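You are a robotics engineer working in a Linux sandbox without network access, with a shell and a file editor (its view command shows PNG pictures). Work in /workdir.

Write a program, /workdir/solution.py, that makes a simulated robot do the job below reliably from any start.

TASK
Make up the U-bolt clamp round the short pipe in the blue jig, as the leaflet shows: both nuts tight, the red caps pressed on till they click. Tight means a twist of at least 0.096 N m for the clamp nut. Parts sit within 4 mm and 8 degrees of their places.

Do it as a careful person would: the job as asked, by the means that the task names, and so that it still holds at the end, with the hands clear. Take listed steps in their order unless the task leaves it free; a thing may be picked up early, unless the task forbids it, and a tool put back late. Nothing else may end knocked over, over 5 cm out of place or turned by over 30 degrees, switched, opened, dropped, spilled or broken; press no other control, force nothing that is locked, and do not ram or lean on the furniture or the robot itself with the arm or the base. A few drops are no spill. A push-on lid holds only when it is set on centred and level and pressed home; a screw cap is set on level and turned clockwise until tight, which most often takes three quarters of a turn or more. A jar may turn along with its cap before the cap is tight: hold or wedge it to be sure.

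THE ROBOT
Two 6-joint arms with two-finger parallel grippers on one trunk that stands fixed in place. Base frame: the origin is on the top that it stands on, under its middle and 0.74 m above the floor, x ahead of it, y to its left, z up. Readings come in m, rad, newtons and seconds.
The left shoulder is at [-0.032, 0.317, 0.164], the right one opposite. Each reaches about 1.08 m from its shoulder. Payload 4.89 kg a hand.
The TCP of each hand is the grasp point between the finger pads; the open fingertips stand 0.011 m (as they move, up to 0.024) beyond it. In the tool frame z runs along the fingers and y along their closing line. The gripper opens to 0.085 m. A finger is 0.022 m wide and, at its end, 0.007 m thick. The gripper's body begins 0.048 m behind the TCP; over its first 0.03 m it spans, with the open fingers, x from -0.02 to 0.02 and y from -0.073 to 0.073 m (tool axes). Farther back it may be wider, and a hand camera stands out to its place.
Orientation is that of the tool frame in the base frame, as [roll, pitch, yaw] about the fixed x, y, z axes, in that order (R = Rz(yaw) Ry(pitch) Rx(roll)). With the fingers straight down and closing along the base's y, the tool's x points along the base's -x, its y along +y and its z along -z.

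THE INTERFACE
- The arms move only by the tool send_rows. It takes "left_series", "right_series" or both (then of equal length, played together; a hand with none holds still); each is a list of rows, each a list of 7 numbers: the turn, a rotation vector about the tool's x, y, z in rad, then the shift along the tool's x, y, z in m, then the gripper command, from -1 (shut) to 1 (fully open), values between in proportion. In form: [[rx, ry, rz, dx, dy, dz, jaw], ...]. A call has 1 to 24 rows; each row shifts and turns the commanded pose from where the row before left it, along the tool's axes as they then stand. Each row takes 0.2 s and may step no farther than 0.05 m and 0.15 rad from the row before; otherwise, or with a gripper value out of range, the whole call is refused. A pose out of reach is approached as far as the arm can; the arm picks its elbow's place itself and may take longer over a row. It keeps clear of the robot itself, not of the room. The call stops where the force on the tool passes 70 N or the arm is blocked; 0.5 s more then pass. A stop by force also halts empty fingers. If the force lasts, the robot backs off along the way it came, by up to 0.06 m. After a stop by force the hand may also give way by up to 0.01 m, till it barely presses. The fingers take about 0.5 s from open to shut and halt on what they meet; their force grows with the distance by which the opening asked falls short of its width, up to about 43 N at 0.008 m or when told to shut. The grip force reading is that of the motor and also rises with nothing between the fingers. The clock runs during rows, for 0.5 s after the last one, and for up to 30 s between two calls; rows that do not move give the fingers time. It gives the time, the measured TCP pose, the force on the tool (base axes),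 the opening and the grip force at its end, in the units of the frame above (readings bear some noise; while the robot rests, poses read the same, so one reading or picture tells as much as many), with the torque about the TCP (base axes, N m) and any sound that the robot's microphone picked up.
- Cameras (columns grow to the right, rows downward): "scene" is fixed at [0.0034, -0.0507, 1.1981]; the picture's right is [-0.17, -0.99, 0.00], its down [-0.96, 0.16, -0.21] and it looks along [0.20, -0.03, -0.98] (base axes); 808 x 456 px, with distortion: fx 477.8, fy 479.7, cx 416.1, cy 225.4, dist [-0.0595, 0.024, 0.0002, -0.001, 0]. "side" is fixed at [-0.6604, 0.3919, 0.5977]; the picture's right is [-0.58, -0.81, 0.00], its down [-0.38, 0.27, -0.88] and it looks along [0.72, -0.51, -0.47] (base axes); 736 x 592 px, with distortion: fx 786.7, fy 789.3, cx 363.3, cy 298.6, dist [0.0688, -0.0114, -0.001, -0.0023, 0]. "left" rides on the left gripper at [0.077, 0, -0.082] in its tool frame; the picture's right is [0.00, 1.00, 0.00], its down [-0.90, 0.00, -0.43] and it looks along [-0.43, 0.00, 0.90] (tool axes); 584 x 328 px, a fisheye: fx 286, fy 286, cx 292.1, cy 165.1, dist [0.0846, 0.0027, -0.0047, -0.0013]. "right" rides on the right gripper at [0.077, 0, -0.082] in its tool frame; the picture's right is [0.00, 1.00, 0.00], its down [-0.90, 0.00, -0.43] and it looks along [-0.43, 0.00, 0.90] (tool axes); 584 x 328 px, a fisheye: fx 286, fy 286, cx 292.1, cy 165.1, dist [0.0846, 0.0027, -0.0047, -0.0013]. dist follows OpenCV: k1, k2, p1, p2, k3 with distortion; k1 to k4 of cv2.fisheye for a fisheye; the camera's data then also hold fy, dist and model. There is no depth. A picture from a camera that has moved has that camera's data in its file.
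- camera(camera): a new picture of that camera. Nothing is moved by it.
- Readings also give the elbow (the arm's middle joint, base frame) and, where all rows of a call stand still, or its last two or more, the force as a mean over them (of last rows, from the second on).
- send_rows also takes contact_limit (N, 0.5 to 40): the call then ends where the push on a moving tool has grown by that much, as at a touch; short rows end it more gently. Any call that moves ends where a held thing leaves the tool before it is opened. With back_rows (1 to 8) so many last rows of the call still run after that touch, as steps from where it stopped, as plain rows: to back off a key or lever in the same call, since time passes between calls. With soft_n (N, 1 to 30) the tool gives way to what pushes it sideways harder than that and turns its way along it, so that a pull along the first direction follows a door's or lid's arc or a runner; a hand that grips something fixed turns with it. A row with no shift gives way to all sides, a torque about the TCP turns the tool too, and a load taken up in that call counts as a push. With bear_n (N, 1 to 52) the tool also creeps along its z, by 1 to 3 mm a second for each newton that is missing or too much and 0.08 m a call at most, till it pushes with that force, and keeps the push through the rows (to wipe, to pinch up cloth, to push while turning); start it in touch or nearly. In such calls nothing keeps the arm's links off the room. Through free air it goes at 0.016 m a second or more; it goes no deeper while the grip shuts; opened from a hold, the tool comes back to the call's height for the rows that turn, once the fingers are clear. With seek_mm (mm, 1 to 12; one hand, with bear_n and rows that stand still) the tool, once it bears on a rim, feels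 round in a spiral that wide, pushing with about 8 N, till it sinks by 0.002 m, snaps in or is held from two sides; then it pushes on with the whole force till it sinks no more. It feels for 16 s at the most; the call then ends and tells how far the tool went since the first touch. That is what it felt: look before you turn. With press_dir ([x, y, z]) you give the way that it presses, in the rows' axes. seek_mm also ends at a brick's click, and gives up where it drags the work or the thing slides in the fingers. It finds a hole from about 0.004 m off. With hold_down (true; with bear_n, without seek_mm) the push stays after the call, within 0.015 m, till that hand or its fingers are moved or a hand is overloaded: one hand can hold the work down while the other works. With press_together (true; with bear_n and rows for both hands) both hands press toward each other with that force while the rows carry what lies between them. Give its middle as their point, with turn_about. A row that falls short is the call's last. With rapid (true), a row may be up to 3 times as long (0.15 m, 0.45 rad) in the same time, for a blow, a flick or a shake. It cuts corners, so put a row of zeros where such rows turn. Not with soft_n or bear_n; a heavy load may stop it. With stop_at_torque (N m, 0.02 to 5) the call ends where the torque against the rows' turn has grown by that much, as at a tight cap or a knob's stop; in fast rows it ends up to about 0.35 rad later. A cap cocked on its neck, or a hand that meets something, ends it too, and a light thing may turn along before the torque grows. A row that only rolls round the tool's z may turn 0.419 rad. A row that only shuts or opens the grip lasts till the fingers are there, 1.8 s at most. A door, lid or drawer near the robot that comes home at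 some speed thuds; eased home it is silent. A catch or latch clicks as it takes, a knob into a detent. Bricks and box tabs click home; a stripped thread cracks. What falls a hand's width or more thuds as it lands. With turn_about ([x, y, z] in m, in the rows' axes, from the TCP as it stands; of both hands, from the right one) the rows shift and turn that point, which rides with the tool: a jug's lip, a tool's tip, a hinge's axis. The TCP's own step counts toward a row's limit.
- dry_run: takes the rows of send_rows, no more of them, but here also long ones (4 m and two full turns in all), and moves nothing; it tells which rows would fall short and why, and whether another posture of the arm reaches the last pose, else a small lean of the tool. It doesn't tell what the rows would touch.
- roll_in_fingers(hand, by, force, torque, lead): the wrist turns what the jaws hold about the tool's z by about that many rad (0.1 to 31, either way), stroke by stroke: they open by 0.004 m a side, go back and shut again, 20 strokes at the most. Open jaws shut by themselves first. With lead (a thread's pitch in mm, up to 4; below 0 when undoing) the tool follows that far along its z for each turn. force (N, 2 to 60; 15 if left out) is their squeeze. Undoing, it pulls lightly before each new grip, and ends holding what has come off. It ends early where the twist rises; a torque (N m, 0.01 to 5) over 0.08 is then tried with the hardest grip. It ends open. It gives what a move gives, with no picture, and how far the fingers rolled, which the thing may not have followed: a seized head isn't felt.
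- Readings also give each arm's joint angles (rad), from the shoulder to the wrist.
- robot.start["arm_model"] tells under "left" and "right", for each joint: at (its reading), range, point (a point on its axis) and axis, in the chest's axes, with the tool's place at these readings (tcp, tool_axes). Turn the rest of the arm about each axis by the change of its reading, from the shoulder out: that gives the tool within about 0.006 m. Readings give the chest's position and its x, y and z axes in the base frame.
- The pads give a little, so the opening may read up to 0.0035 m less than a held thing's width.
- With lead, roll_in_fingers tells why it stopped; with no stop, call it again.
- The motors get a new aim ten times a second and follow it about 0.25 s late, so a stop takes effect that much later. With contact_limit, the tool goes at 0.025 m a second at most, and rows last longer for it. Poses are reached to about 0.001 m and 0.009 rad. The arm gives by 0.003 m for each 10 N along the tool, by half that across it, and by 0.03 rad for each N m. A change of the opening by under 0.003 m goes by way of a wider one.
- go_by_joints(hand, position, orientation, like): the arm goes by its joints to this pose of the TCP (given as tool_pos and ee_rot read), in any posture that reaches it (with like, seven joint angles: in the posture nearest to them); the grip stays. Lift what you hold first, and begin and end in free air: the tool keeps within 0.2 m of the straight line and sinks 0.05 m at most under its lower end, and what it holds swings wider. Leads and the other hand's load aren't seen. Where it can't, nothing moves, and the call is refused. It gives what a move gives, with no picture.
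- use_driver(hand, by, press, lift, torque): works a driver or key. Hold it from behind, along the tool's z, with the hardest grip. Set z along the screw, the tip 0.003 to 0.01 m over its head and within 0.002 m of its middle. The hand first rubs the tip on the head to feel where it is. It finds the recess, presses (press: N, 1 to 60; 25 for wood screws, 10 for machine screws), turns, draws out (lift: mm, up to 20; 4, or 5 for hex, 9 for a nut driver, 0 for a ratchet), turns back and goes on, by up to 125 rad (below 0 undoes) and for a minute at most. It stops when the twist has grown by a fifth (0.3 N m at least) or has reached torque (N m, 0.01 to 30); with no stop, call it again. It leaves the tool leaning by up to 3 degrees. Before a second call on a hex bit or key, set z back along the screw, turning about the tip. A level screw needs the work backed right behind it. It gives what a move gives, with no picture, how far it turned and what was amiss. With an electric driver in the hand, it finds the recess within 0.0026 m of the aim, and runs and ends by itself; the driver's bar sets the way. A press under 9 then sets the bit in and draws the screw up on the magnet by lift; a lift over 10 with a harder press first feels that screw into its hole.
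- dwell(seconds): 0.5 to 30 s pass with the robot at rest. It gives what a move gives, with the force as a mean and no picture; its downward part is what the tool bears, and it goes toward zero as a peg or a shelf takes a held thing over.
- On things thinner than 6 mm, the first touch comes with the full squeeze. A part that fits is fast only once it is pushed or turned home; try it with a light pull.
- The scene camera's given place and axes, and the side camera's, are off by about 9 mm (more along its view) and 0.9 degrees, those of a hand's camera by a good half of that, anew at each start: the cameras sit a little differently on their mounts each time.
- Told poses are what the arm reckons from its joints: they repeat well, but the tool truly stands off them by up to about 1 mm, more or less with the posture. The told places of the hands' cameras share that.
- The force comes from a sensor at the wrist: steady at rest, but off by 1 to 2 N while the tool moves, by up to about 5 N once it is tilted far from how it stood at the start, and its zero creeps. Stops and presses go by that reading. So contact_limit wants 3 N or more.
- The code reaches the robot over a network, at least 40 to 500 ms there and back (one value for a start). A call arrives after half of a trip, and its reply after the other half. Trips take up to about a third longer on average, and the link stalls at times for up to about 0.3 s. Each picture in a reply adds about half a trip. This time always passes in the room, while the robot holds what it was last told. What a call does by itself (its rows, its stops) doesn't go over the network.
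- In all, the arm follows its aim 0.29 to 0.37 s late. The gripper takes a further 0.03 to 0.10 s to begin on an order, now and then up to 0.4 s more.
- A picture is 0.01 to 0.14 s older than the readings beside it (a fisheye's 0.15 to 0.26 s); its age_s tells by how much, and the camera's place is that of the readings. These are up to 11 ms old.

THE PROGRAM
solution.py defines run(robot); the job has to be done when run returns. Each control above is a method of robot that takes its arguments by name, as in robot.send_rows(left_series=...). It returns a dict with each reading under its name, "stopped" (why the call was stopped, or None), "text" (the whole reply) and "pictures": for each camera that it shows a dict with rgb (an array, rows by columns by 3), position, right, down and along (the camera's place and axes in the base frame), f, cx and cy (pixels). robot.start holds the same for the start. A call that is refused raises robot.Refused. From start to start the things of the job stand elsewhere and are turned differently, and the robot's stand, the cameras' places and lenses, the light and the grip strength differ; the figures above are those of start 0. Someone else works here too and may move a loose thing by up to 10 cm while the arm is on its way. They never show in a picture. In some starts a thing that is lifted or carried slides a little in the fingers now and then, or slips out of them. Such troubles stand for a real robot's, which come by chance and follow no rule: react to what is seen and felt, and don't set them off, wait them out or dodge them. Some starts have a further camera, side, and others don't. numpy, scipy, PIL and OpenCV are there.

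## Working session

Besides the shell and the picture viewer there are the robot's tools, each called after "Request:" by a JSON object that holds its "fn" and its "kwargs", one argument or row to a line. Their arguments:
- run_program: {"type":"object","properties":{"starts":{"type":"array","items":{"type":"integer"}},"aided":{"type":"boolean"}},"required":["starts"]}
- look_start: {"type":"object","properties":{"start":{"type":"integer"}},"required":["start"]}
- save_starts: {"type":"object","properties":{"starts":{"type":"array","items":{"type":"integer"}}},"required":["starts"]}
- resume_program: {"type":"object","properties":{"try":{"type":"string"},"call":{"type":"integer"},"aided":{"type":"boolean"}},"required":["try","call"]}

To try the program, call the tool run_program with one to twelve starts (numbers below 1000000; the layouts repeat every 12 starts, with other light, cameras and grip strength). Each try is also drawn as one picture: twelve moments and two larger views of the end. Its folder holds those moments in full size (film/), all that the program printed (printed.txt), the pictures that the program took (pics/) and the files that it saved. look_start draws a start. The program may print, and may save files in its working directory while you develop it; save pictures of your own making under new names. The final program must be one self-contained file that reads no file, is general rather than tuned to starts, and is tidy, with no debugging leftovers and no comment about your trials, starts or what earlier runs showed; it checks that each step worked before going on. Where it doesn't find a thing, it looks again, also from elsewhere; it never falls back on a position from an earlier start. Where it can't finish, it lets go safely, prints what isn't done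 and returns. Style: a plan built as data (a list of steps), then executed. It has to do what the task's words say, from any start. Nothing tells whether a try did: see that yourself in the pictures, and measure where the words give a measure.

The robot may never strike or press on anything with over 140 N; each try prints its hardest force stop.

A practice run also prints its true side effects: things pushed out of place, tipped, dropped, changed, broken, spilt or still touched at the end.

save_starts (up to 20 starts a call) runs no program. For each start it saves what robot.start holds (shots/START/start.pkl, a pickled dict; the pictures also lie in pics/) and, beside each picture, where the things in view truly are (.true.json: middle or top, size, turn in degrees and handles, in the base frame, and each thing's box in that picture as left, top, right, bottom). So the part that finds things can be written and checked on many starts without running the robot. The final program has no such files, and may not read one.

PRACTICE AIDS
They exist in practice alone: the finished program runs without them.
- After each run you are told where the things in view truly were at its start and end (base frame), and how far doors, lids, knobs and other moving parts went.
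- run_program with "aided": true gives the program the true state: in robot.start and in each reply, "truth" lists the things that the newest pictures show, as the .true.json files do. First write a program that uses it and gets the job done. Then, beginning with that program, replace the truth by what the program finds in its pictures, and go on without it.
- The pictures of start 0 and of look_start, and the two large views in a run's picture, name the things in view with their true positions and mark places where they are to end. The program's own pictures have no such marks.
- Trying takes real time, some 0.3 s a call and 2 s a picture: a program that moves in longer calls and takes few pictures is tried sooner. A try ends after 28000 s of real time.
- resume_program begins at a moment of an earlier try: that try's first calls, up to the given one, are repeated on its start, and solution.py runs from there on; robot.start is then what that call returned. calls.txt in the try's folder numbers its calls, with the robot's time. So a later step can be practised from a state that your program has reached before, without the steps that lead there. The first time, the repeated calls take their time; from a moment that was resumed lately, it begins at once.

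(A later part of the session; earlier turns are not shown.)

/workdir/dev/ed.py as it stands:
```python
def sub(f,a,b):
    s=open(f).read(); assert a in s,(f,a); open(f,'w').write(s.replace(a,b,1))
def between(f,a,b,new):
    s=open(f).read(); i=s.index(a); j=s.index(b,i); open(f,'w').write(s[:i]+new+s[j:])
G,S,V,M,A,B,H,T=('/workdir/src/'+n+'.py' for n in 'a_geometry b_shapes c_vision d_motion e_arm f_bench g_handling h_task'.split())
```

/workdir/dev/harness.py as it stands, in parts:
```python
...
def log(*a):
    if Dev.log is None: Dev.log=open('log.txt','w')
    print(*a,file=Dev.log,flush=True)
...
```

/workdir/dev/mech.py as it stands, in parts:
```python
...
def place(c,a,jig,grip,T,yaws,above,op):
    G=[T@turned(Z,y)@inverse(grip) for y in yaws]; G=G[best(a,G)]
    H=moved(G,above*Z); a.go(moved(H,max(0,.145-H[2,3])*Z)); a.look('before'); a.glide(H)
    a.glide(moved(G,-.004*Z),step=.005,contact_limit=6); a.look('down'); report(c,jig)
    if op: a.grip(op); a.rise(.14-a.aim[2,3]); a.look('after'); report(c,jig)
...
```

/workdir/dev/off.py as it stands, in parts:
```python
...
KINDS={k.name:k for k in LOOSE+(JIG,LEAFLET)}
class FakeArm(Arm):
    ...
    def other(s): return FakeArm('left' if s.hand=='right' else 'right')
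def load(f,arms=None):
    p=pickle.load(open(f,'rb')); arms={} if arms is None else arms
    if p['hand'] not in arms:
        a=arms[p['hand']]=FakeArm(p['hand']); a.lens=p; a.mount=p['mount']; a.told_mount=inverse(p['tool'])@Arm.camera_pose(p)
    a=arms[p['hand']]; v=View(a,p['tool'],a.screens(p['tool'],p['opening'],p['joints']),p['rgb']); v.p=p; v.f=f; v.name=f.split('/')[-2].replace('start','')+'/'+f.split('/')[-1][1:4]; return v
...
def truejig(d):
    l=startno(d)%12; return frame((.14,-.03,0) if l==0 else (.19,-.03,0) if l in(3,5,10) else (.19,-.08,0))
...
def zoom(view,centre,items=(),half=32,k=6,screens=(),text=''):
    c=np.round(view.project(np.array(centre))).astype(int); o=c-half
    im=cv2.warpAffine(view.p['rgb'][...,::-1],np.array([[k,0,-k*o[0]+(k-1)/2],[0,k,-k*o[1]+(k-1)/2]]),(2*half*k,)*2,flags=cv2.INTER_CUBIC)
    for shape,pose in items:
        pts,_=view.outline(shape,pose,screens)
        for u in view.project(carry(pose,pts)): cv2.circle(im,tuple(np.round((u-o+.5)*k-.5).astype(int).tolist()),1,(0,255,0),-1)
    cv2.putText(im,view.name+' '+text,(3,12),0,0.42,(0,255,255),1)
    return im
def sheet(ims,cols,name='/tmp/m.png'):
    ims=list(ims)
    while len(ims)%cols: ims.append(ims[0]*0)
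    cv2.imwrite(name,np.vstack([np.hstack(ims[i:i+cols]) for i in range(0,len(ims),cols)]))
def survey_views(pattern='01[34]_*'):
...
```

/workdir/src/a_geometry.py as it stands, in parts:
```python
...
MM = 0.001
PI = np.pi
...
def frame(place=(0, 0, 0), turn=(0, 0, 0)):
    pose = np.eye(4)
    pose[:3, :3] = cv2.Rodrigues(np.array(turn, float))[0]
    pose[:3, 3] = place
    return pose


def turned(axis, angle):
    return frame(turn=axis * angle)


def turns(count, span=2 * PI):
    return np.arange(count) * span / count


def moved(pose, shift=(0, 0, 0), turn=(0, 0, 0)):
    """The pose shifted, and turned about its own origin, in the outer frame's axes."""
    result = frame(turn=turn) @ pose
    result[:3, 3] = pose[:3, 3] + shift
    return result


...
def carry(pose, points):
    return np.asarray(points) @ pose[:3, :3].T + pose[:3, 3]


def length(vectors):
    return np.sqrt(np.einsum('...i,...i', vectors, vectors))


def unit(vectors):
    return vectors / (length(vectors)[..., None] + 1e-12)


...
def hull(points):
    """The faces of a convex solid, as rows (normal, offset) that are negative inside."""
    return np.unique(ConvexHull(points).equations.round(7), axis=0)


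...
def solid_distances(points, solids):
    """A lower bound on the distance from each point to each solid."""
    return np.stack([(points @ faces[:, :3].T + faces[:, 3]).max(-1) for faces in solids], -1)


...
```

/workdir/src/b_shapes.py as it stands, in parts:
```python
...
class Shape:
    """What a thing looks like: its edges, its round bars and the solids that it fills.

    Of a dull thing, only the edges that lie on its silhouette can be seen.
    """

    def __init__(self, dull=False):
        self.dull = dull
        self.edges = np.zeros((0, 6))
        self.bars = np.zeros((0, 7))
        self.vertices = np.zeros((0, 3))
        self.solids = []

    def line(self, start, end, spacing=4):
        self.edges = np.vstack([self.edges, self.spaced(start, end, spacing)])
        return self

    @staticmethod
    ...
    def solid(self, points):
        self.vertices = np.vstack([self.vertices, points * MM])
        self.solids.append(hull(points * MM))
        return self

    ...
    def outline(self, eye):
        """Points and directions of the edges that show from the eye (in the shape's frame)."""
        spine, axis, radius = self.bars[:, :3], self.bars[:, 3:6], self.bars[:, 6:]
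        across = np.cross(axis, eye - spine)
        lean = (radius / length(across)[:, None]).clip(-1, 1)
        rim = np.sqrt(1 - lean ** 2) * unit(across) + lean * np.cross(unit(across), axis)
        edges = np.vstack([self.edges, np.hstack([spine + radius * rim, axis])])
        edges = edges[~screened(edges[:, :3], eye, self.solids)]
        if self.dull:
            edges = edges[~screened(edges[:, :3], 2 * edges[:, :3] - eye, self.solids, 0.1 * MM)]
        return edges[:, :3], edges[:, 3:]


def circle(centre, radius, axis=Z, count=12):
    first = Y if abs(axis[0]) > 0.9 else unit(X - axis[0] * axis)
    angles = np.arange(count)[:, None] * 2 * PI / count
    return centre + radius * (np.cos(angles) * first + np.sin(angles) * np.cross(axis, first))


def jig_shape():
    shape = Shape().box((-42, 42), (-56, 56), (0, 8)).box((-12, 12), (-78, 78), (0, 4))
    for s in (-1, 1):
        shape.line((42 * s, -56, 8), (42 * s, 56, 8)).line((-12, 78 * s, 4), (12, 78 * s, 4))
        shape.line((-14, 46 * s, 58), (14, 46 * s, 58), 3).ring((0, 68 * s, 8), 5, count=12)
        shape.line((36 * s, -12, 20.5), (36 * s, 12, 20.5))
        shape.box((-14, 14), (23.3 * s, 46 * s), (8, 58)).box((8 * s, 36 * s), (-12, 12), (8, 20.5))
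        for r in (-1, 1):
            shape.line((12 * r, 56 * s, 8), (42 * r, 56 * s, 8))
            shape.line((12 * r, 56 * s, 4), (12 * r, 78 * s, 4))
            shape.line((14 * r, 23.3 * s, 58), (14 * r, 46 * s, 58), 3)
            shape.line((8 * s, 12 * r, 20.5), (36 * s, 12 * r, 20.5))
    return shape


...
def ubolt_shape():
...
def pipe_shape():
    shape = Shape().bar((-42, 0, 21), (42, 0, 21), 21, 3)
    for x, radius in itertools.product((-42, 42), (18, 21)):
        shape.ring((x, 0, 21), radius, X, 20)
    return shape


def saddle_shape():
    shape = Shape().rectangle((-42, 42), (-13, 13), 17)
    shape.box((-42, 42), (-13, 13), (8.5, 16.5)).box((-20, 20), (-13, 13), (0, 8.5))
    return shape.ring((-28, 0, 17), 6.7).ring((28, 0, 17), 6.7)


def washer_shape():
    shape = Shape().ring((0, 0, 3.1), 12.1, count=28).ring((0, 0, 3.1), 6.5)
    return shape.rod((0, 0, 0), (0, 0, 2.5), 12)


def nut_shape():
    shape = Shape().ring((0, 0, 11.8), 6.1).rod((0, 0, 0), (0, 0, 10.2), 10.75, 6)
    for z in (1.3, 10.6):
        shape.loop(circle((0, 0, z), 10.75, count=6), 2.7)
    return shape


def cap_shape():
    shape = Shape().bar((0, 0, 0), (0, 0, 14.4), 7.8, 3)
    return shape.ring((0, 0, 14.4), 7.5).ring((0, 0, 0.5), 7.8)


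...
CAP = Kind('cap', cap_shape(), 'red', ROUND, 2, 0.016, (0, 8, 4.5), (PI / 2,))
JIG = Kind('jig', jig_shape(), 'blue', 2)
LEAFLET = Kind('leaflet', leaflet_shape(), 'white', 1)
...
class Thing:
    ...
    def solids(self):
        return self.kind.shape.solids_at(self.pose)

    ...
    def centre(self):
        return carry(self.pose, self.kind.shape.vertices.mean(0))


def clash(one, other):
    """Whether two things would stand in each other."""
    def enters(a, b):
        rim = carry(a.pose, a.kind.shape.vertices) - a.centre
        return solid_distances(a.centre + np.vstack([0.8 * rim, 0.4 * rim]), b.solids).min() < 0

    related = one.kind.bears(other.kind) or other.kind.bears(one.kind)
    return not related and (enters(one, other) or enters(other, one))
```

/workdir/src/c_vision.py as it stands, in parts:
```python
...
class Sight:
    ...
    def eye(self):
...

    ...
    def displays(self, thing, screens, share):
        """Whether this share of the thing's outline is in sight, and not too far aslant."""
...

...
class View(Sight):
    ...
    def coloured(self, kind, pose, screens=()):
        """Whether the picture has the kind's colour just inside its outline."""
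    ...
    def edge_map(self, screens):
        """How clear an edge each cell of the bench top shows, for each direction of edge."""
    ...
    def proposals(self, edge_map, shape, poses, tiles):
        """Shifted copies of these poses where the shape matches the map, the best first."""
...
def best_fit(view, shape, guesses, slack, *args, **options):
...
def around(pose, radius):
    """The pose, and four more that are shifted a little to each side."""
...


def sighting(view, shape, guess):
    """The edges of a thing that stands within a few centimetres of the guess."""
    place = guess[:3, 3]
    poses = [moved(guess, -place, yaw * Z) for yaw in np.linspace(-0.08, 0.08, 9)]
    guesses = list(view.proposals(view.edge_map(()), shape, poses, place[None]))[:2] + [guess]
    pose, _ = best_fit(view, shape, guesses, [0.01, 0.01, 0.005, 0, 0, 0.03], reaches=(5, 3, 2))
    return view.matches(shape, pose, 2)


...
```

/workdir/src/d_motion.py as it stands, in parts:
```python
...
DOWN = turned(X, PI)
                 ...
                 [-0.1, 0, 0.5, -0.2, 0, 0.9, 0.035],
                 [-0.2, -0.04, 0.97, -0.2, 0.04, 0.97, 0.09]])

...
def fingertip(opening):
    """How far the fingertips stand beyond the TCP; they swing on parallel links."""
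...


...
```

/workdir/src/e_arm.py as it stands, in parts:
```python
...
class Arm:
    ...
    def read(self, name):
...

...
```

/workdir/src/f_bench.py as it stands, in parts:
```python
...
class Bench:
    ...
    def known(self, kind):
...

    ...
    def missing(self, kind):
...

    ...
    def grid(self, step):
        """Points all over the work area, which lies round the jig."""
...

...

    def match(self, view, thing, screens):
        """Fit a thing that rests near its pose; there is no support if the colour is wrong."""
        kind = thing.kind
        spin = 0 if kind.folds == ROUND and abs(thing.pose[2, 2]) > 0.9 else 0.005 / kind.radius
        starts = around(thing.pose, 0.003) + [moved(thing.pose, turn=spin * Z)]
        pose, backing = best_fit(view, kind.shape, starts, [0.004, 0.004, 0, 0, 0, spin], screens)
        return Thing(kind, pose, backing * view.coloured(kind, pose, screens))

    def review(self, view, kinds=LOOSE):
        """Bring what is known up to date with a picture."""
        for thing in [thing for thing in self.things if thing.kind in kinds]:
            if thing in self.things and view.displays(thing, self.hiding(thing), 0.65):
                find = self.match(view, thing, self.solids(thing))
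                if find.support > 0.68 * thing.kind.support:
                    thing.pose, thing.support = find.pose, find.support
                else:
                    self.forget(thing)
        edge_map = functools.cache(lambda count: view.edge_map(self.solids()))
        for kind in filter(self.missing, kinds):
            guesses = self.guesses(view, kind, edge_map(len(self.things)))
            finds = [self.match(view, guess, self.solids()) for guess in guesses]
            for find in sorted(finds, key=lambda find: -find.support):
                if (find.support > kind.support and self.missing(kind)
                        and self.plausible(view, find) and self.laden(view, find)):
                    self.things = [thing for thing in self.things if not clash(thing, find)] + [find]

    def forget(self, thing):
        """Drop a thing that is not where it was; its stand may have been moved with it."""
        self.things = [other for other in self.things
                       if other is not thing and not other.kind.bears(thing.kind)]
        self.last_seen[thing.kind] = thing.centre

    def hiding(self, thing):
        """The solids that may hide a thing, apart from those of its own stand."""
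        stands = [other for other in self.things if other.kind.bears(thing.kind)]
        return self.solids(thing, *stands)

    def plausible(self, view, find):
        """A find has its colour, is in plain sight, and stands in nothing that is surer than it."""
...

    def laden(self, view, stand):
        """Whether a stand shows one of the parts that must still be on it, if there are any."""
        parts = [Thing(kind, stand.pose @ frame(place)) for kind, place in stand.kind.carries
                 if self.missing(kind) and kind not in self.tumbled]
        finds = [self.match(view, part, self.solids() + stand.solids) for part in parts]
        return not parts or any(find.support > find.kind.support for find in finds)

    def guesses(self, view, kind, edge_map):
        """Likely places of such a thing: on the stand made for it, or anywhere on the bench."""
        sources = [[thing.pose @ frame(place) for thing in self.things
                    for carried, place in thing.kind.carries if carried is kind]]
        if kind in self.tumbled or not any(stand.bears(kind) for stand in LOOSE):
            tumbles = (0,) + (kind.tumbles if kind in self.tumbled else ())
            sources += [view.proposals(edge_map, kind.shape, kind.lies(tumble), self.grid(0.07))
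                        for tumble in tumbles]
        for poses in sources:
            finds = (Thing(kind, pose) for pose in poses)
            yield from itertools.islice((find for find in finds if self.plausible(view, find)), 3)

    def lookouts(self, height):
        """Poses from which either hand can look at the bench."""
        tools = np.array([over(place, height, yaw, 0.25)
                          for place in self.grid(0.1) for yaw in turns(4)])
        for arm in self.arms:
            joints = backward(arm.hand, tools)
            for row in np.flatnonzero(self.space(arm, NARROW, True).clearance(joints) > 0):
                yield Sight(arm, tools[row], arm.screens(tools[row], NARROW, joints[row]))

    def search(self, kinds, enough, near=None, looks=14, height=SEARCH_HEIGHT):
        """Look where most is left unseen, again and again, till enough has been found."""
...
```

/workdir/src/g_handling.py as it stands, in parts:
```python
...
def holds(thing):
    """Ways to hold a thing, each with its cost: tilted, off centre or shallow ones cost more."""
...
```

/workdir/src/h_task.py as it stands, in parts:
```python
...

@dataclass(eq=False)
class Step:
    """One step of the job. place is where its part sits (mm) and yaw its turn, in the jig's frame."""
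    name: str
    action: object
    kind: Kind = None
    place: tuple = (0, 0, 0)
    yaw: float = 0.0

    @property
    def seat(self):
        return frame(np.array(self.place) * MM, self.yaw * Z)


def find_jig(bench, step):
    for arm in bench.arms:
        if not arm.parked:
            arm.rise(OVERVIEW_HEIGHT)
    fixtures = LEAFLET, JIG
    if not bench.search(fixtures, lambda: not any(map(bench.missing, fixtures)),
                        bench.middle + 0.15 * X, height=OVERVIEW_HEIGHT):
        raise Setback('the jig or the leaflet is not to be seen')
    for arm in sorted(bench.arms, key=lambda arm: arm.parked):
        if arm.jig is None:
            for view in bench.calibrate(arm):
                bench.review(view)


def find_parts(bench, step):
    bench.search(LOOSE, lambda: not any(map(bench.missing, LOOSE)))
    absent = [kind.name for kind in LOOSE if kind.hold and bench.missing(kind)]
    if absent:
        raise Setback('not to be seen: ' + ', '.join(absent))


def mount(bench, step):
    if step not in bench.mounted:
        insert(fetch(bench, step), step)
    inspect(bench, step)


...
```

```bash
cd /workdir; cat > /tmp/a.py <<'E'
exec(open('/workdir/dev/off.py').read())
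import re,collections
S=collections.defaultdict(list)
for d in sorted(glob.glob('runs/017_*')+glob.glob('runs/024_*')):
    cal=pickle.load(open(d+'/cal.pkl','rb')); J=truejig(d); hand=None; seen=set(); row=[]
    for l in open(d+'/log.txt'):
        if l.startswith('STEP'): step=l
        if l.startswith('GRASP'): hand=l.split()[2]
        m=re.search(r'GRIP (\S+) est \[(.*?)\] true-est \[(.*?)\].*toolx \[(.*?)\]',l)
        if m and step not in seen:
            tx=np.array(m[4].split(),float)
            if abs(tx[0])<.99: continue
            seen.add(step); e=np.array(m[3].split(),float); est=np.array(m[2].split(),float); je=(J-cal[hand][1])[:2,3]*1000
            S[m[1],int(tx[0])].append([est[0],e[0]-je@tx,e[2]]); row.append(f'{m[1][0]}{hand[0]}{tx[0]:+.0f}:{e[0]-je@tx:.1f}')
    print(d[5:],{h[0]:((J-c[1])[:2,3]*1000).round(1) for h,c in cal.items()},*row)
for k,v in sorted(S.items()): print(k,len(v),np.mean(v,0),np.std(v,0))
E
python /tmp/a.py; grep -h "LOWER" runs/024_*/log.txt runs/017_*/log.txt | awk '{n[$2]++; if($4>4.5) f[$2]++} END{for(k in n) print k,n[k],f[k]}'
```

```text
017_start20 {'r': array([0., 0.]), 'l': array([ 0.1, -0.1])} Ur-1:0.3 pr-1:0.5 wr-1:0.7 wl-1:0.8 nl-1:0.9 nl-1:0.2 cl-1:0.6 cl-1:1.2
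017_start21 {'r': array([ 0.6, -0.3]), 'l': array([-0.1,  0.1])} Ur-1:0.3 pl-1:1.5 wl-1:2.1 wl-1:0.4 nl-1:1.6 nl-1:0.3 cl+1:0.8 cl+1:0.5
017_start23 {'r': array([0.2, 0.5]), 'l': array([ 0.3, -0.2])} Ur+1:1.9 pr+1:1.3 wl+1:0.9 wl+1:1.0 nl+1:0.4 nl+1:0.4 cl-1:0.3 cl-1:0.5
017_start28 {'r': array([0.1, 0.1]), 'l': array([0. , 0.1])} Ur+1:1.7 pr-1:1.0 wl-1:1.3 wl-1:2.7 nl-1:0.1 nl-1:0.5 cl-1:0.5 cl-1:0.6
024_start22 {'r': array([-0.2,  0.2]), 'l': array([-0.1,  0.2])} Ur-1:0.5 pl-1:0.7 wr+1:0.8 wl-1:0.3 nl-1:0.8 nl-1:0.2 cr-1:0.6 cr-1:0.3
024_start24 {'r': array([ 0. , -0.2]), 'l': array([ 0.1, -0.1])} Ur-1:0.5 pl+1:0.4 wr+1:0.7 wr+1:0.5 nr+1:0.5 nl+1:0.0 cl-1:0.9 cl-1:1.3
024_start25 {'r': array([-1.2,  0.2]), 'l': array([-0.2, -0.1])} Ur-1:0.8 pr-1:0.1 wr-1:0.3 wl-1:0.5 nl+1:0.5 nl+1:2.1 cl-1:0.9 cl+1:1.2
024_start26 {'r': array([0. , 0.1]), 'l': array([-0.1, -0.2])} Ur-1:0.7 pr-1:1.0 wr+1:-0.3 wl-1:0.3 nl-1:0.2 nl-1:0.2 cr-1:0.2 cr-1:0.3
024_start27 {'r': array([0. , 0.3]), 'l': array([ 0.2, -0. ])}
024_start29 {'r': array([-0.4,  0.3]), 'l': array([-0.1, -0. ])} Ur-1:0.1 pr-1:1.5 wl-1:1.1 wl-1:0.2 nr-1:0.7 nr-1:0.4 cr-1:1.2 cl-1:1.3
024_start30 {'r': array([-0.3, -0. ]), 'l': array([0.7, 0.3])} Ur+1:0.3 pr+1:1.1 wr-1:0.5 wr-1:0.1 nl-1:0.7
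024_start31 {'r': array([-0.1, -0.4]), 'l': array([ 1. , -0.8])}
('U-bolt', -1) 7 [-0.229  0.461 -0.3  ] [0.477 0.25  0.342]
('U-bolt', 1) 3 [-0.167  1.278  6.4  ] [0.386 0.712 9.337]
('cap', -1) 15 [-0.293  0.713 -0.44 ] [0.286 0.374 0.32 ]
('cap', 1) 3 [-0.3    0.819 -0.733] [0.245 0.305 0.047]
('nut', -1) 13 [-0.269  0.516 -0.231] [0.559 0.411 0.418]
('nut', 1) 6 [-0.533  0.66  -0.517] [0.525 0.671 1.032]
('pipe', -1) 7 [-0.129  0.918 -1.314] [0.395 0.46  0.946]
('pipe', 1) 3 [-0.1   0.93 -0.  ] [0.49  0.373 0.294]
('washer', -1) 14 [-0.393  0.821 -0.4  ] [0.573 0.739 0.658]
('washer', 1) 6 [-0.483  0.601 -0.117] [0.53  0.448 0.456]
U-bolt 13 3
cap 149 129
pipe 13 
nut 25 4
washer 23 3
saddle 12 
```

```bash
cd /workdir; cp -r src /tmp/src_024; cat > /tmp/e.py <<'E'
exec(open('/workdir/dev/ed.py').read())
# ---- shapes
sub(S,'''        self.vertices = np.zeros((0, 3))
''','''        self.vertices = self.cores = np.zeros((0, 3))
''')
sub(S,'''        self.solids.append(hull(points * MM))
''','''        inner = [share * points + (1 - share) * points.mean(0) for share in (0.4, 0.8)]
        self.cores = np.vstack([self.cores, np.vstack(inner) * MM])
        self.solids.append(hull(points * MM))
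''')
between(S,'@dataclass(eq=False)\nclass Kind','JIG = Kind','''@dataclass
class Hold:
    """Where a thing is gripped, in mm: the point between the pads, the thing's span there, and
    how far past the point the fingertips go. Unless turned, they come down z and close along y.
    """
    point: tuple
    span: float
    depth: float
    turn: tuple = (0, 0, 0)

    def tool(self, tilt=0.0, aside=0.0):
        """The tool's pose in the thing's frame."""
        reach = self.depth * MM - fingertip(self.span * MM)
        return (frame(np.array(self.point) * MM, self.turn) @ DOWN @ turned(Y, tilt)
                @ frame((aside, 0, reach)))


@dataclass(eq=False)
class Kind:
    """A kind of thing, which looks the same after a turn of 1/folds about z.

    It is mounted by the first of its holds; the others only serve to move it to a better place.
    tumbles are the turns (about y, after one about z) with which it may lie after a fall.
    support is the share of its edges that a picture must show for it to count as found.
    """
    name: str
    shape: Shape
    colour: str
    folds: int
    count: int = 1
    holds: tuple = ()
    tumbles: tuple = ()
    carries: tuple = ()
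    support: float = 0.6

    @property
    def width(self):
        return self.holds[0].span * MM

    @property
    def radius(self):
        return length(self.shape.vertices[:, :2]).max()

    @property
    def large(self):
        return self.radius > 0.03

    def bears(self, kind):
        return any(carried is kind for carried, _ in self.carries)

    def underside(self, pose):
        return carry(pose, self.shape.vertices)[:, 2].min()

    def resting(self, pitch=0.0, roll=0.0):
        """The pose in which it rests over the origin after such a tumble."""
        pose = turned(Y, pitch) @ turned(Z, roll)
        sway = carry(pose, self.shape.vertices).mean(0) - self.shape.vertices.mean(0)
        return moved(pose, -np.append(sway[:2], self.underside(pose)))

    def lies(self, pitch=0.0, roll=0.0):
        """That pose, turned to all sides."""
        span, pose = 2 * PI / (1 if pitch % PI else self.folds), self.resting(pitch, roll)
        yaws = turns(int(span * self.radius / 0.004) or 1, span) - span / 2
        return [turned(Z, yaw) @ pose for yaw in yaws if self is not LEAFLET or abs(yaw) < 0.6]


ROUND, TOPPLED = 12, ((PI / 2, 0),)
PROPPED = TOPPLED + ((1.15, 0), (2, 0), (0.7, 0), (PI / 2, 0.55), (PI / 2, -0.55))
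UBOLT_HOLDS = (Hold((0, 0, 76), 68, 12), Hold((0, 0, 42), 68, 5, PI / 2 * Y),
               Hold((0, 0, 6), 12, 5, unit(X + Y + Z) * 2 * PI / 3),
               *(Hold((0, y, z), 12, 5, PI / 2 * Y) for y in (-28, 28) for z in (44, 70)))
NUT_HOLDS = Hold((0, 0, 5), 19, 3), Hold((0, 0, 5), 20.5, 3, PI / 6 * Z)
UBOLT = Kind('U-bolt', ubolt_shape(), 'steel', 2, 1, UBOLT_HOLDS, PROPPED, support=0.53)
PIPE = Kind('pipe', pipe_shape(), 'steel', 2, 1, (Hold((-29, 0, 21), 42, 9),), TOPPLED, support=0.47)
SADDLE = Kind('saddle', saddle_shape(), 'yellow', 2, 1, (Hold((0, 0, 12.5), 26, 3.5),))
WASHER = Kind('washer', washer_shape(), 'steel', ROUND, 2, (Hold((0, 0, 1.25), 24, 3.75),))
NUT = Kind('nut', nut_shape(), 'steel', 6, 2, NUT_HOLDS, support=0.53)
CAP = Kind('cap', cap_shape(), 'red', ROUND, 2, (Hold((0, 0, 8), 16, 4.5),), TOPPLED)
''')
sub(S,"JIG = Kind('jig', jig_shape(), 'blue', 2)","JIG = Kind('jig', jig_shape(), 'blue', 2, carries=((UBOLT, (0, 0, 0.007)),))")
between(S,'    def enters(a, b):','    related =','''    def enters(a, b):
        return solid_distances(carry(a.pose, a.kind.shape.cores), b.solids).min() < -leeway

    leeway = 0.004 * (UBOLT in (one.kind, other.kind))
''')
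# ---- motion
sub(M,"[-0.2, -0.04, 0.97, -0.2, 0.04, 0.97, 0.09]","[-0.24, 0, 0.9, -0.1, 0, 0.9, 0.08]")
# ---- bench
sub(B,'''screens)
        return Thing(kind, pose, backing * view''','''screens)
        if kind.large and kind in self.tumbled:
            starts = [pose] + [moved(thing.pose, turn=lean) for lean in circle(0 * Z, 0.1, count=4)]
            leaning = best_fit(view, kind.shape, starts, [0.005] * 3 + [0.2] * 3, screens,
                               reaches=(6, 4, 2.5, 1.5))
            if leaning[1] > backing + 0.06 and kind.underside(leaning[0]) > -0.004:
                pose, backing = leaning
        return Thing(kind, pose, backing * view''')
sub(B,'''            tumbles = (0,) + (kind.tumbles if kind in self.tumbled else ())
            sources += [view.proposals(edge_map, kind.shape, kind.lies(tumble), self.grid(0.07))''','''            tumbles = ((),) + (kind.tumbles if kind in self.tumbled else ())
            sources += [view.proposals(edge_map, kind.shape, kind.lies(*tumble), self.grid(0.07))''')
E
python /tmp/e.py; cat > dev/ufind.py <<'E'
exec(open('/workdir/dev/off.py').read())
class FB(Bench):
    def __init__(s,v):
        s.arms=[]; s.things=[Thing(KINDS[n],P) for n,P in v.p['things'] if n!='U-bolt']; s.mounted={}; s.tumbled={UBOLT}; s.last_seen={}; s.finds=[]
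    def match(s,*a):
        f=super().match(*a); s.finds.append(f); return f
def mid(p): return carry(p,.0445*Z)
def tilt(p): return np.degrees(np.arccos(p[2,2]))
def check(f):
    v=load(f); b=FB(v); t0=time.time(); b.review(v,(UBOLT,)); t=[t for t in v.p['truth'] or [] if t['name']=='u-bolt']
    c=t[0]['centre'] if t else (9,9,9); got=b.known(UBOLT); b.things=[x for x in b.things if x.kind is not UBOLT]
    F=sorted(b.finds,key=lambda f:-f.support)
    print(v.name,f'{time.time()-t0:.0f}s','tilt',t and t[0]['tilt'],'steep %.2f'%unit(v.eye-c)[2],'GOT' if got else '-',' | '.join(f'{f.support:.2f}{"" if b.plausible(v,f) else "x"} e{min(999,length(mid(f.pose)-c)*1000):.0f} t{tilt(f.pose):.0f}' for f in F[:5]),flush=True)
    if t or got: return zoom(v,mid(got[0].pose) if got else c,[(UBOLT.shape,f.pose) for f in (got or F[:1])],half=75,k=3,screens=b.solids())
if __name__=='__main__':
    ims=[check(f) for f in sys.argv[1:]]; sheet([i for i in ims if i is not None][:12],4)
E
export OMP_NUM_THREADS=1; python dev/ufind.py runs/024_start27/v0{66,68,70,72,74,76,85}* runs/024_start31/v0{62,64,66,75,77,79}*
```

```text
024_27/066 22s tilt 80 steep 0.96 - 0.46 e10 t90 | 0.46 e185 t0 | 0.39 e164 t0 | 0.39 e8 t90 | 0.39 e11 t90
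024_27/068 21s tilt 80 steep 0.85 - 0.44 e127 t66 | 0.42 e125 t66 | 0.42 e23 t40 | 0.41 e18 t115 | 0.41 e67 t40
024_27/070 18s tilt 80 steep 0.87 - 0.43 e167 t97 | 0.39 e131 t40 | 0.39 e192 t40 | 0.35 e241 t5 | 0.35 e192 t75
024_27/072 19s tilt 80 steep 1.00 GOT 0.65x e218 t96 | 0.56 e197 t92 | 0.56x e210 t102 | 0.39 e25 t40 | 0.39 e254 t40
024_27/074 20s tilt 80 steep 0.77 - 0.42 e12 t90 | 0.41 e128 t40 | 0.39 e59 t0 | 0.38 e13 t90 | 0.38 e30 t90
024_27/076 19s tilt 80 steep 0.79 GOT 0.60 e272 t88 | 0.60 e271 t90 | 0.58 e340 t92 | 0.57 e339 t90 | 0.57 e340 t90
024_27/085 17s tilt 80 steep 0.82 - 0.39 e130 t90 | 0.35 e211 t66 | 0.34 e365 t66 | 0.33 e65 t3 | 0.33 e109 t43
024_31/062 20s tilt 8 steep 0.99 GOT 0.75 e2 t8 | 0.50 e213 t90 | 0.49 e41 t90 | 0.46 e195 t115 | 0.37 e52 t90
024_31/064 20s tilt 8 steep 0.83 - 0.46x e306 t95 | 0.31 e242 t129 | 0.29 e248 t38 | 0.28 e237 t39 | 0.27 e241 t115
024_31/066 19s tilt 8 steep 0.77 GOT 0.70 e2 t8 | 0.38 e53 t90 | 0.35 e142 t94 | 0.35 e50 t90 | 0.34 e131 t93
024_31/075 16s tilt 8 steep 0.98 GOT 0.68 e3 t10 | 0.53x e227 t87 | 0.53 e229 t85 | 0.49x e224 t82 | 0.42 e272 t87
024_31/077 16s tilt 8 steep 0.96 GOT 0.68 e1 t8 | 0.36 e205 t89 | 0.35 e52 t90 | 0.31 e124 t66 | 0.29 e243 t90
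024_31/079 18s tilt 8 steep 0.99 GOT 0.79 e1 t9 | 0.52 e53 t90 | 0.50 e43 t90 | 0.48 e225 t90 | 0.33 e85 t0
```

View /tmp/m.png

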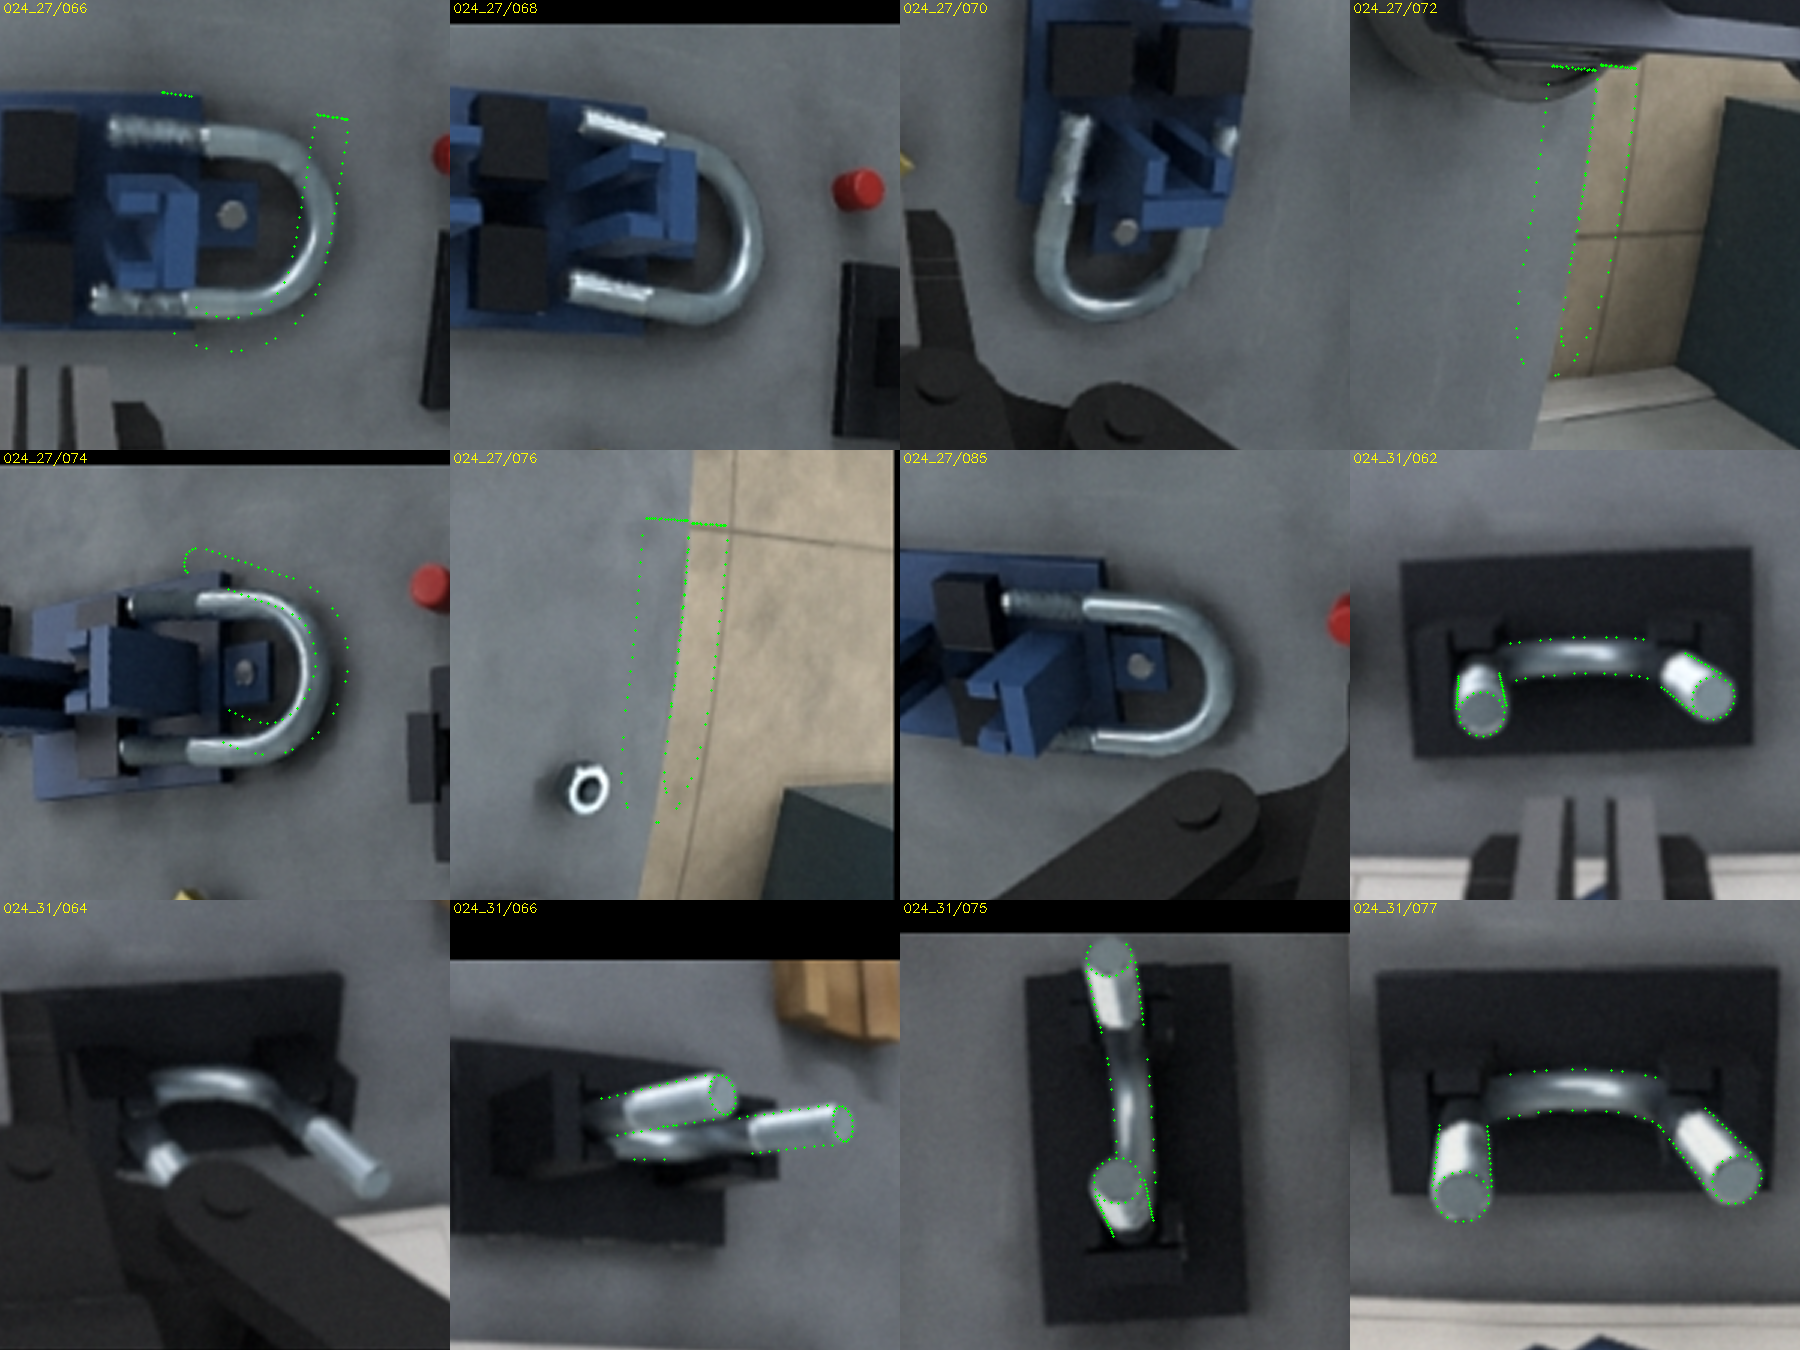

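```bash
cd /workdir; cat > /tmp/e.py <<'E'
exec(open('/workdir/dev/ed.py').read())
sub(S,'''can be seen.
    """

    def __init__(self, dull=False):
        self.dull = dull
''','''can be seen.
    Of a slender one, edge points that fall together in the picture count only once.
    """

    def __init__(self, dull=False, slender=False):
        self.dull, self.slender = dull, slender
''')
sub(S,'''        return edges[:, :3], edges[:, 3:]
''','''        if self.slender:
            rays = unit(edges[:, :3] - eye) * length(eye)
            crowd = (length(rays[:, None] - rays) < 3 * MM).sum(1)
            edges = edges[np.diff(np.cumsum(2 / crowd).astype(int), prepend=0) > 0]
        return edges[:, :3], edges[:, 3:]
''')
sub(S,'''    shape = Shape()
    bend =''','''    shape = Shape(slender=True)
    bend =''')
sub(S,'''        return carry(self.pose, self.kind.shape.vertices.mean(0))
''','''        return carry(self.pose, self.kind.shape.vertices.mean(0))

    @property
    def loads(self):
        """The parts that this stand is made for, each in its place."""
        return [Thing(kind, self.pose @ frame(place)) for kind, place in self.kind.carries]

    def bears(self, thing):
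        return any(load.kind is thing.kind and length(load.centre - thing.centre) < 0.015
                   for load in self.loads)
''')
sub(S,"one.kind.bears(other.kind) or other.kind.bears(one.kind)","one.bears(other) or other.bears(one)")
sub(S,'''    def bears(self, kind):
        return any(carried is kind for carried, _ in self.carries)

''','')
between(B,'    def match(','    def review','''    def match(self, view, thing, screens):
        """Fit a thing that rests near its pose; there is no support if the colour is wrong."""
        kind = thing.kind
        method = fit_fallen if kind is UBOLT and kind in self.tumbled else fit_resting
        pose, backing = method(view, kind, thing.pose, screens)
        return Thing(kind, pose, backing * view.coloured(kind, pose, screens))

''')
sub(V,'def sighting(','''def fit_resting(view, kind, guess, screens):
    spin = 0 if kind.folds == ROUND and abs(guess[2, 2]) > 0.9 else 0.005 / kind.radius
    starts = around(guess, 0.003) + [moved(guess, turn=spin * Z)]
    return best_fit(view, kind.shape, starts, [0.004, 0.004, 0, 0, 0, spin], screens)


def fit_fallen(view, kind, guess, screens):
    """Fit a thing that may be propped on others; it counts as flat if that fits nearly as well."""
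    starts = [guess] + [moved(guess, turn=lean) for lean in circle(0 * Z, 0.12, count=4)]
    pose, backing = best_fit(view, kind.shape, starts, [0.005] * 3 + [0.2] * 3, screens,
                             reaches=(6, 4, 2.5, 1.5))
    if abs(pose[2, 0]) > 0.95:
        level = Thing(kind, moved(pose, turn=np.cross(pose[:3, 0], Z) / pose[2, 0]))
        ray = Thing(kind, pose).centre - view.eye
        place = view.eye + ray * (level.centre[2] - kind.underside(level.pose) - view.eye[2]) / ray[2]
        flat = fit_resting(view, kind, moved(level.pose, place - level.centre), screens)
        if flat[1] > backing - 0.06 and view.displays(Thing(kind, flat[0]), screens, 0.7):
            return flat
    return pose, backing * (kind.underside(pose) > -0.008)


def sighting(''')
sub(B,'''        edge_map = functools.cache(lambda count: view.edge_map(self.solids()))
''','''        edge_map = functools.cache(lambda count: view.edge_map(self.solids() if count else ()))
''')
sub(B,"edge_map(len(self.things)))","edge_map(len(self.things) * (kind not in self.tumbled)))")
sub(B,"if other is not thing and not other.kind.bears(thing.kind)]","if other.kind is JIG or not (other is thing or other.bears(thing))]")
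sub(B,"if other.kind.bears(thing.kind)]","if other.bears(thing)]")
sub(B,'''        parts = [Thing(kind, stand.pose @ frame(place)) for kind, place in stand.kind.carries
                 if self.missing(kind) and kind not in self.tumbled]''','''        parts = [part for part in stand.loads if stand.kind is not JIG
                 and self.missing(part.kind) and part.kind not in self.tumbled]''')
between(B,"        sources = [[thing.pose @","            tumbles =",'''        stands = [thing for thing in self.things if thing.kind is not JIG or kind in self.tumbled]
        sources = [[part.pose for stand in stands for part in stand.loads if part.kind is kind]]
        if kind in self.tumbled or kind not in (UBOLT, WASHER):
''')
sub(B,"finds = (Thing(kind, pose) for pose in poses)","finds = (Thing(kind, moved(pose, self.propping(kind) * Z)) for pose in poses)")
sub(B,"    def lookouts(","    def propping(self, kind):\n        return 0.004 * (kind is UBOLT and kind in self.tumbled)\n\n    def lookouts(")
E
python /tmp/e.py; export OMP_NUM_THREADS=1; python dev/ufind.py runs/024_start27/v0{66,68,70,72,74,76,85}* runs/024_start31/v0{62,64,66,75,77,79}*
```

```text
024_27/066 25s tilt 80 steep 0.96 - 0.46 e160 t90 | 0.46 e180 t8 | 0.44x e244 t112 | 0.42 e181 t102 | 0.40 e164 t85
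024_27/068 22s tilt 80 steep 0.85 - 0.48 e76 t89 | 0.47 e113 t3 | 0.42 e130 t9 | 0.36 e81 t7 | 0.35 e156 t68
024_27/070 18s tilt 80 steep 0.87 - 0.47x e165 t85 | 0.42x e165 t86 | 0.38 e164 t43 | 0.37 e182 t13 | 0.36 e166 t113
024_27/072 20s tilt 80 steep 1.00 - 0.46 e27 t44 | 0.43x e17 t80 | 0.38 e60 t24 | 0.35 e22 t90 | 0.31 e34 t90
024_27/074 20s tilt 80 steep 0.77 - 0.56x e117 t90 | 0.49 e15 t70 | 0.49 e53 t5 | 0.46 e53 t39 | 0.46 e137 t75
024_27/076 20s tilt 80 steep 0.79 GOT 0.57 e229 t85 | 0.51x e215 t91 | 0.50 e222 t17 | 0.48 e210 t1 | 0.37 e232 t81
024_27/085 17s tilt 80 steep 0.82 - 0.46x e247 t92 | 0.45 e39 t104 | 0.44x e146 t79 | 0.41x e141 t81 | 0.39 e263 t89
024_31/062 24s tilt 8 steep 0.99 GOT 0.74 e1 t8 | 0.65 e3 t5 | 0.44x e112 t86 | 0.40 e119 t76 | 0.39 e107 t86
024_31/064 24s tilt 8 steep 0.83 - 0.51x e279 t67 | 0.47 e306 t82 | 0.39 e236 t82 | 0.37x e302 t105 | 0.35 e238 t66
024_31/066 22s tilt 8 steep 0.77 GOT 0.71 e2 t7 | 0.57x e411 t87 | 0.56 e6 t9 | 0.52x e380 t85 | 0.50x e381 t87
024_31/075 17s tilt 8 steep 0.98 GOT 0.69 e3 t6 | 0.59x e223 t42 | 0.54x e18 t15 | 0.52 e72 t14 | 0.39 e103 t79
024_31/077 19s tilt 8 steep 0.96 GOT 0.68 e1 t8 | 0.64 e1 t8 | 0.46x e49 t80 | 0.46 e59 t82 | 0.43x e33 t117
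024_31/079 23s tilt 8 steep 0.99 GOT 0.77 e1 t9 | 0.57 e2 t6 | 0.44 e116 t82 | 0.41 e98 t84 | 0.40 e114 t81
```

```bash
cd /workdir; cat > /tmp/a.py <<'E'
exec(open('/workdir/dev/ufind.py').read().split("if __name__")[0])
P=turned(Z,np.radians(-95))@turned(Y,np.radians(80)); P=moved(P,np.array([.192,.034,.013])-mid(P)); ims=[]
for n in (66,68,70,72,74,85):
    v=load(glob.glob(f'runs/024_start27/v0{n}*')[0]); b=FB(v); p,s=fit_fallen(v,UBOLT,P,b.solids()); T=Thing(UBOLT,p,s)
    print(n,f'{s:.2f}',(mid(p)-mid(P))*1000,tilt(p),v.coloured(UBOLT,p,b.solids()),v.displays(T,b.hiding(T),.78),[t.kind.name for t in b.things if clash(t,T)],v.grain)
    em=v.edge_map(())
    for tu in PROPPED[:2]:
        L=list(v.proposals(em,UBOLT.shape,UBOLT.lies(*tu),b.grid(.07)))
        print('   ',[(i,int(length(mid(q)-mid(P))*1000),b.plausible(v,Thing(UBOLT,moved(q,.004*Z)))) for i,q in enumerate(L) if length(mid(q)-mid(P))<.025 and q[:3,2]@P[:3,2]>.9],len(L))
    ims.append(zoom(v,mid(P),[(UBOLT.shape,p)],half=75,k=4,screens=b.solids()))
sheet(ims,3)
E
OMP_NUM_THREADS=1 python /tmp/a.py
```

```text
66 0.00 [ 0.183  0.597 -8.316] 80.74819394730787 False False [] 1.3952465
    [(0, 7, np.False_), (9, 23, True), (12, 23, True)] 61
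    [(0, 8, np.False_), (1, 15, np.False_)] 73
68 0.00 [ -1.488  17.516 -17.155] 73.11395752888431 False False [] 1.4379289
    [(0, 7, np.False_), (1, 13, np.False_), (35, 23, True)] 66
    [(0, 15, np.False_), (1, 9, True)] 73
70 0.00 [ -7.278  14.915 -22.801] 83.3277602899132 False False ['jig'] 1.3856627
    [(15, 9, np.False_), (35, 13, np.False_), (39, 14, np.False_)] 64
    [(3, 12, np.False_), (30, 19, np.False_)] 72
72 0.50 [ 1.608 -0.099  0.902] 87.25356157115677 False True [] 1.5166875
    [(0, 7, np.False_), (1, 13, np.False_), (4, 23, True)] 69
    [(0, 8, np.False_)] 71
74 0.00 [-0.635 -7.962 -8.018] 78.53621378870912 False True [] 1.2760373
    [(0, 7, np.False_), (1, 16, np.False_), (2, 16, np.False_), (8, 23, True)] 61
    [(0, 8, True), (1, 11, True), (2, 13, True), (3, 12, np.False_), (4, 16, np.False_)] 71
85 0.00 [ 20.42    1.874 -48.411] 124.54487016119765 True False [] 1.3574427
    [(19, 9, np.False_), (23, 12, np.False_), (34, 13, np.False_)] 60
    [(16, 17, np.False_), (32, 9, np.False_), (39, 11, np.False_), (42, 23, np.False_)] 70
```

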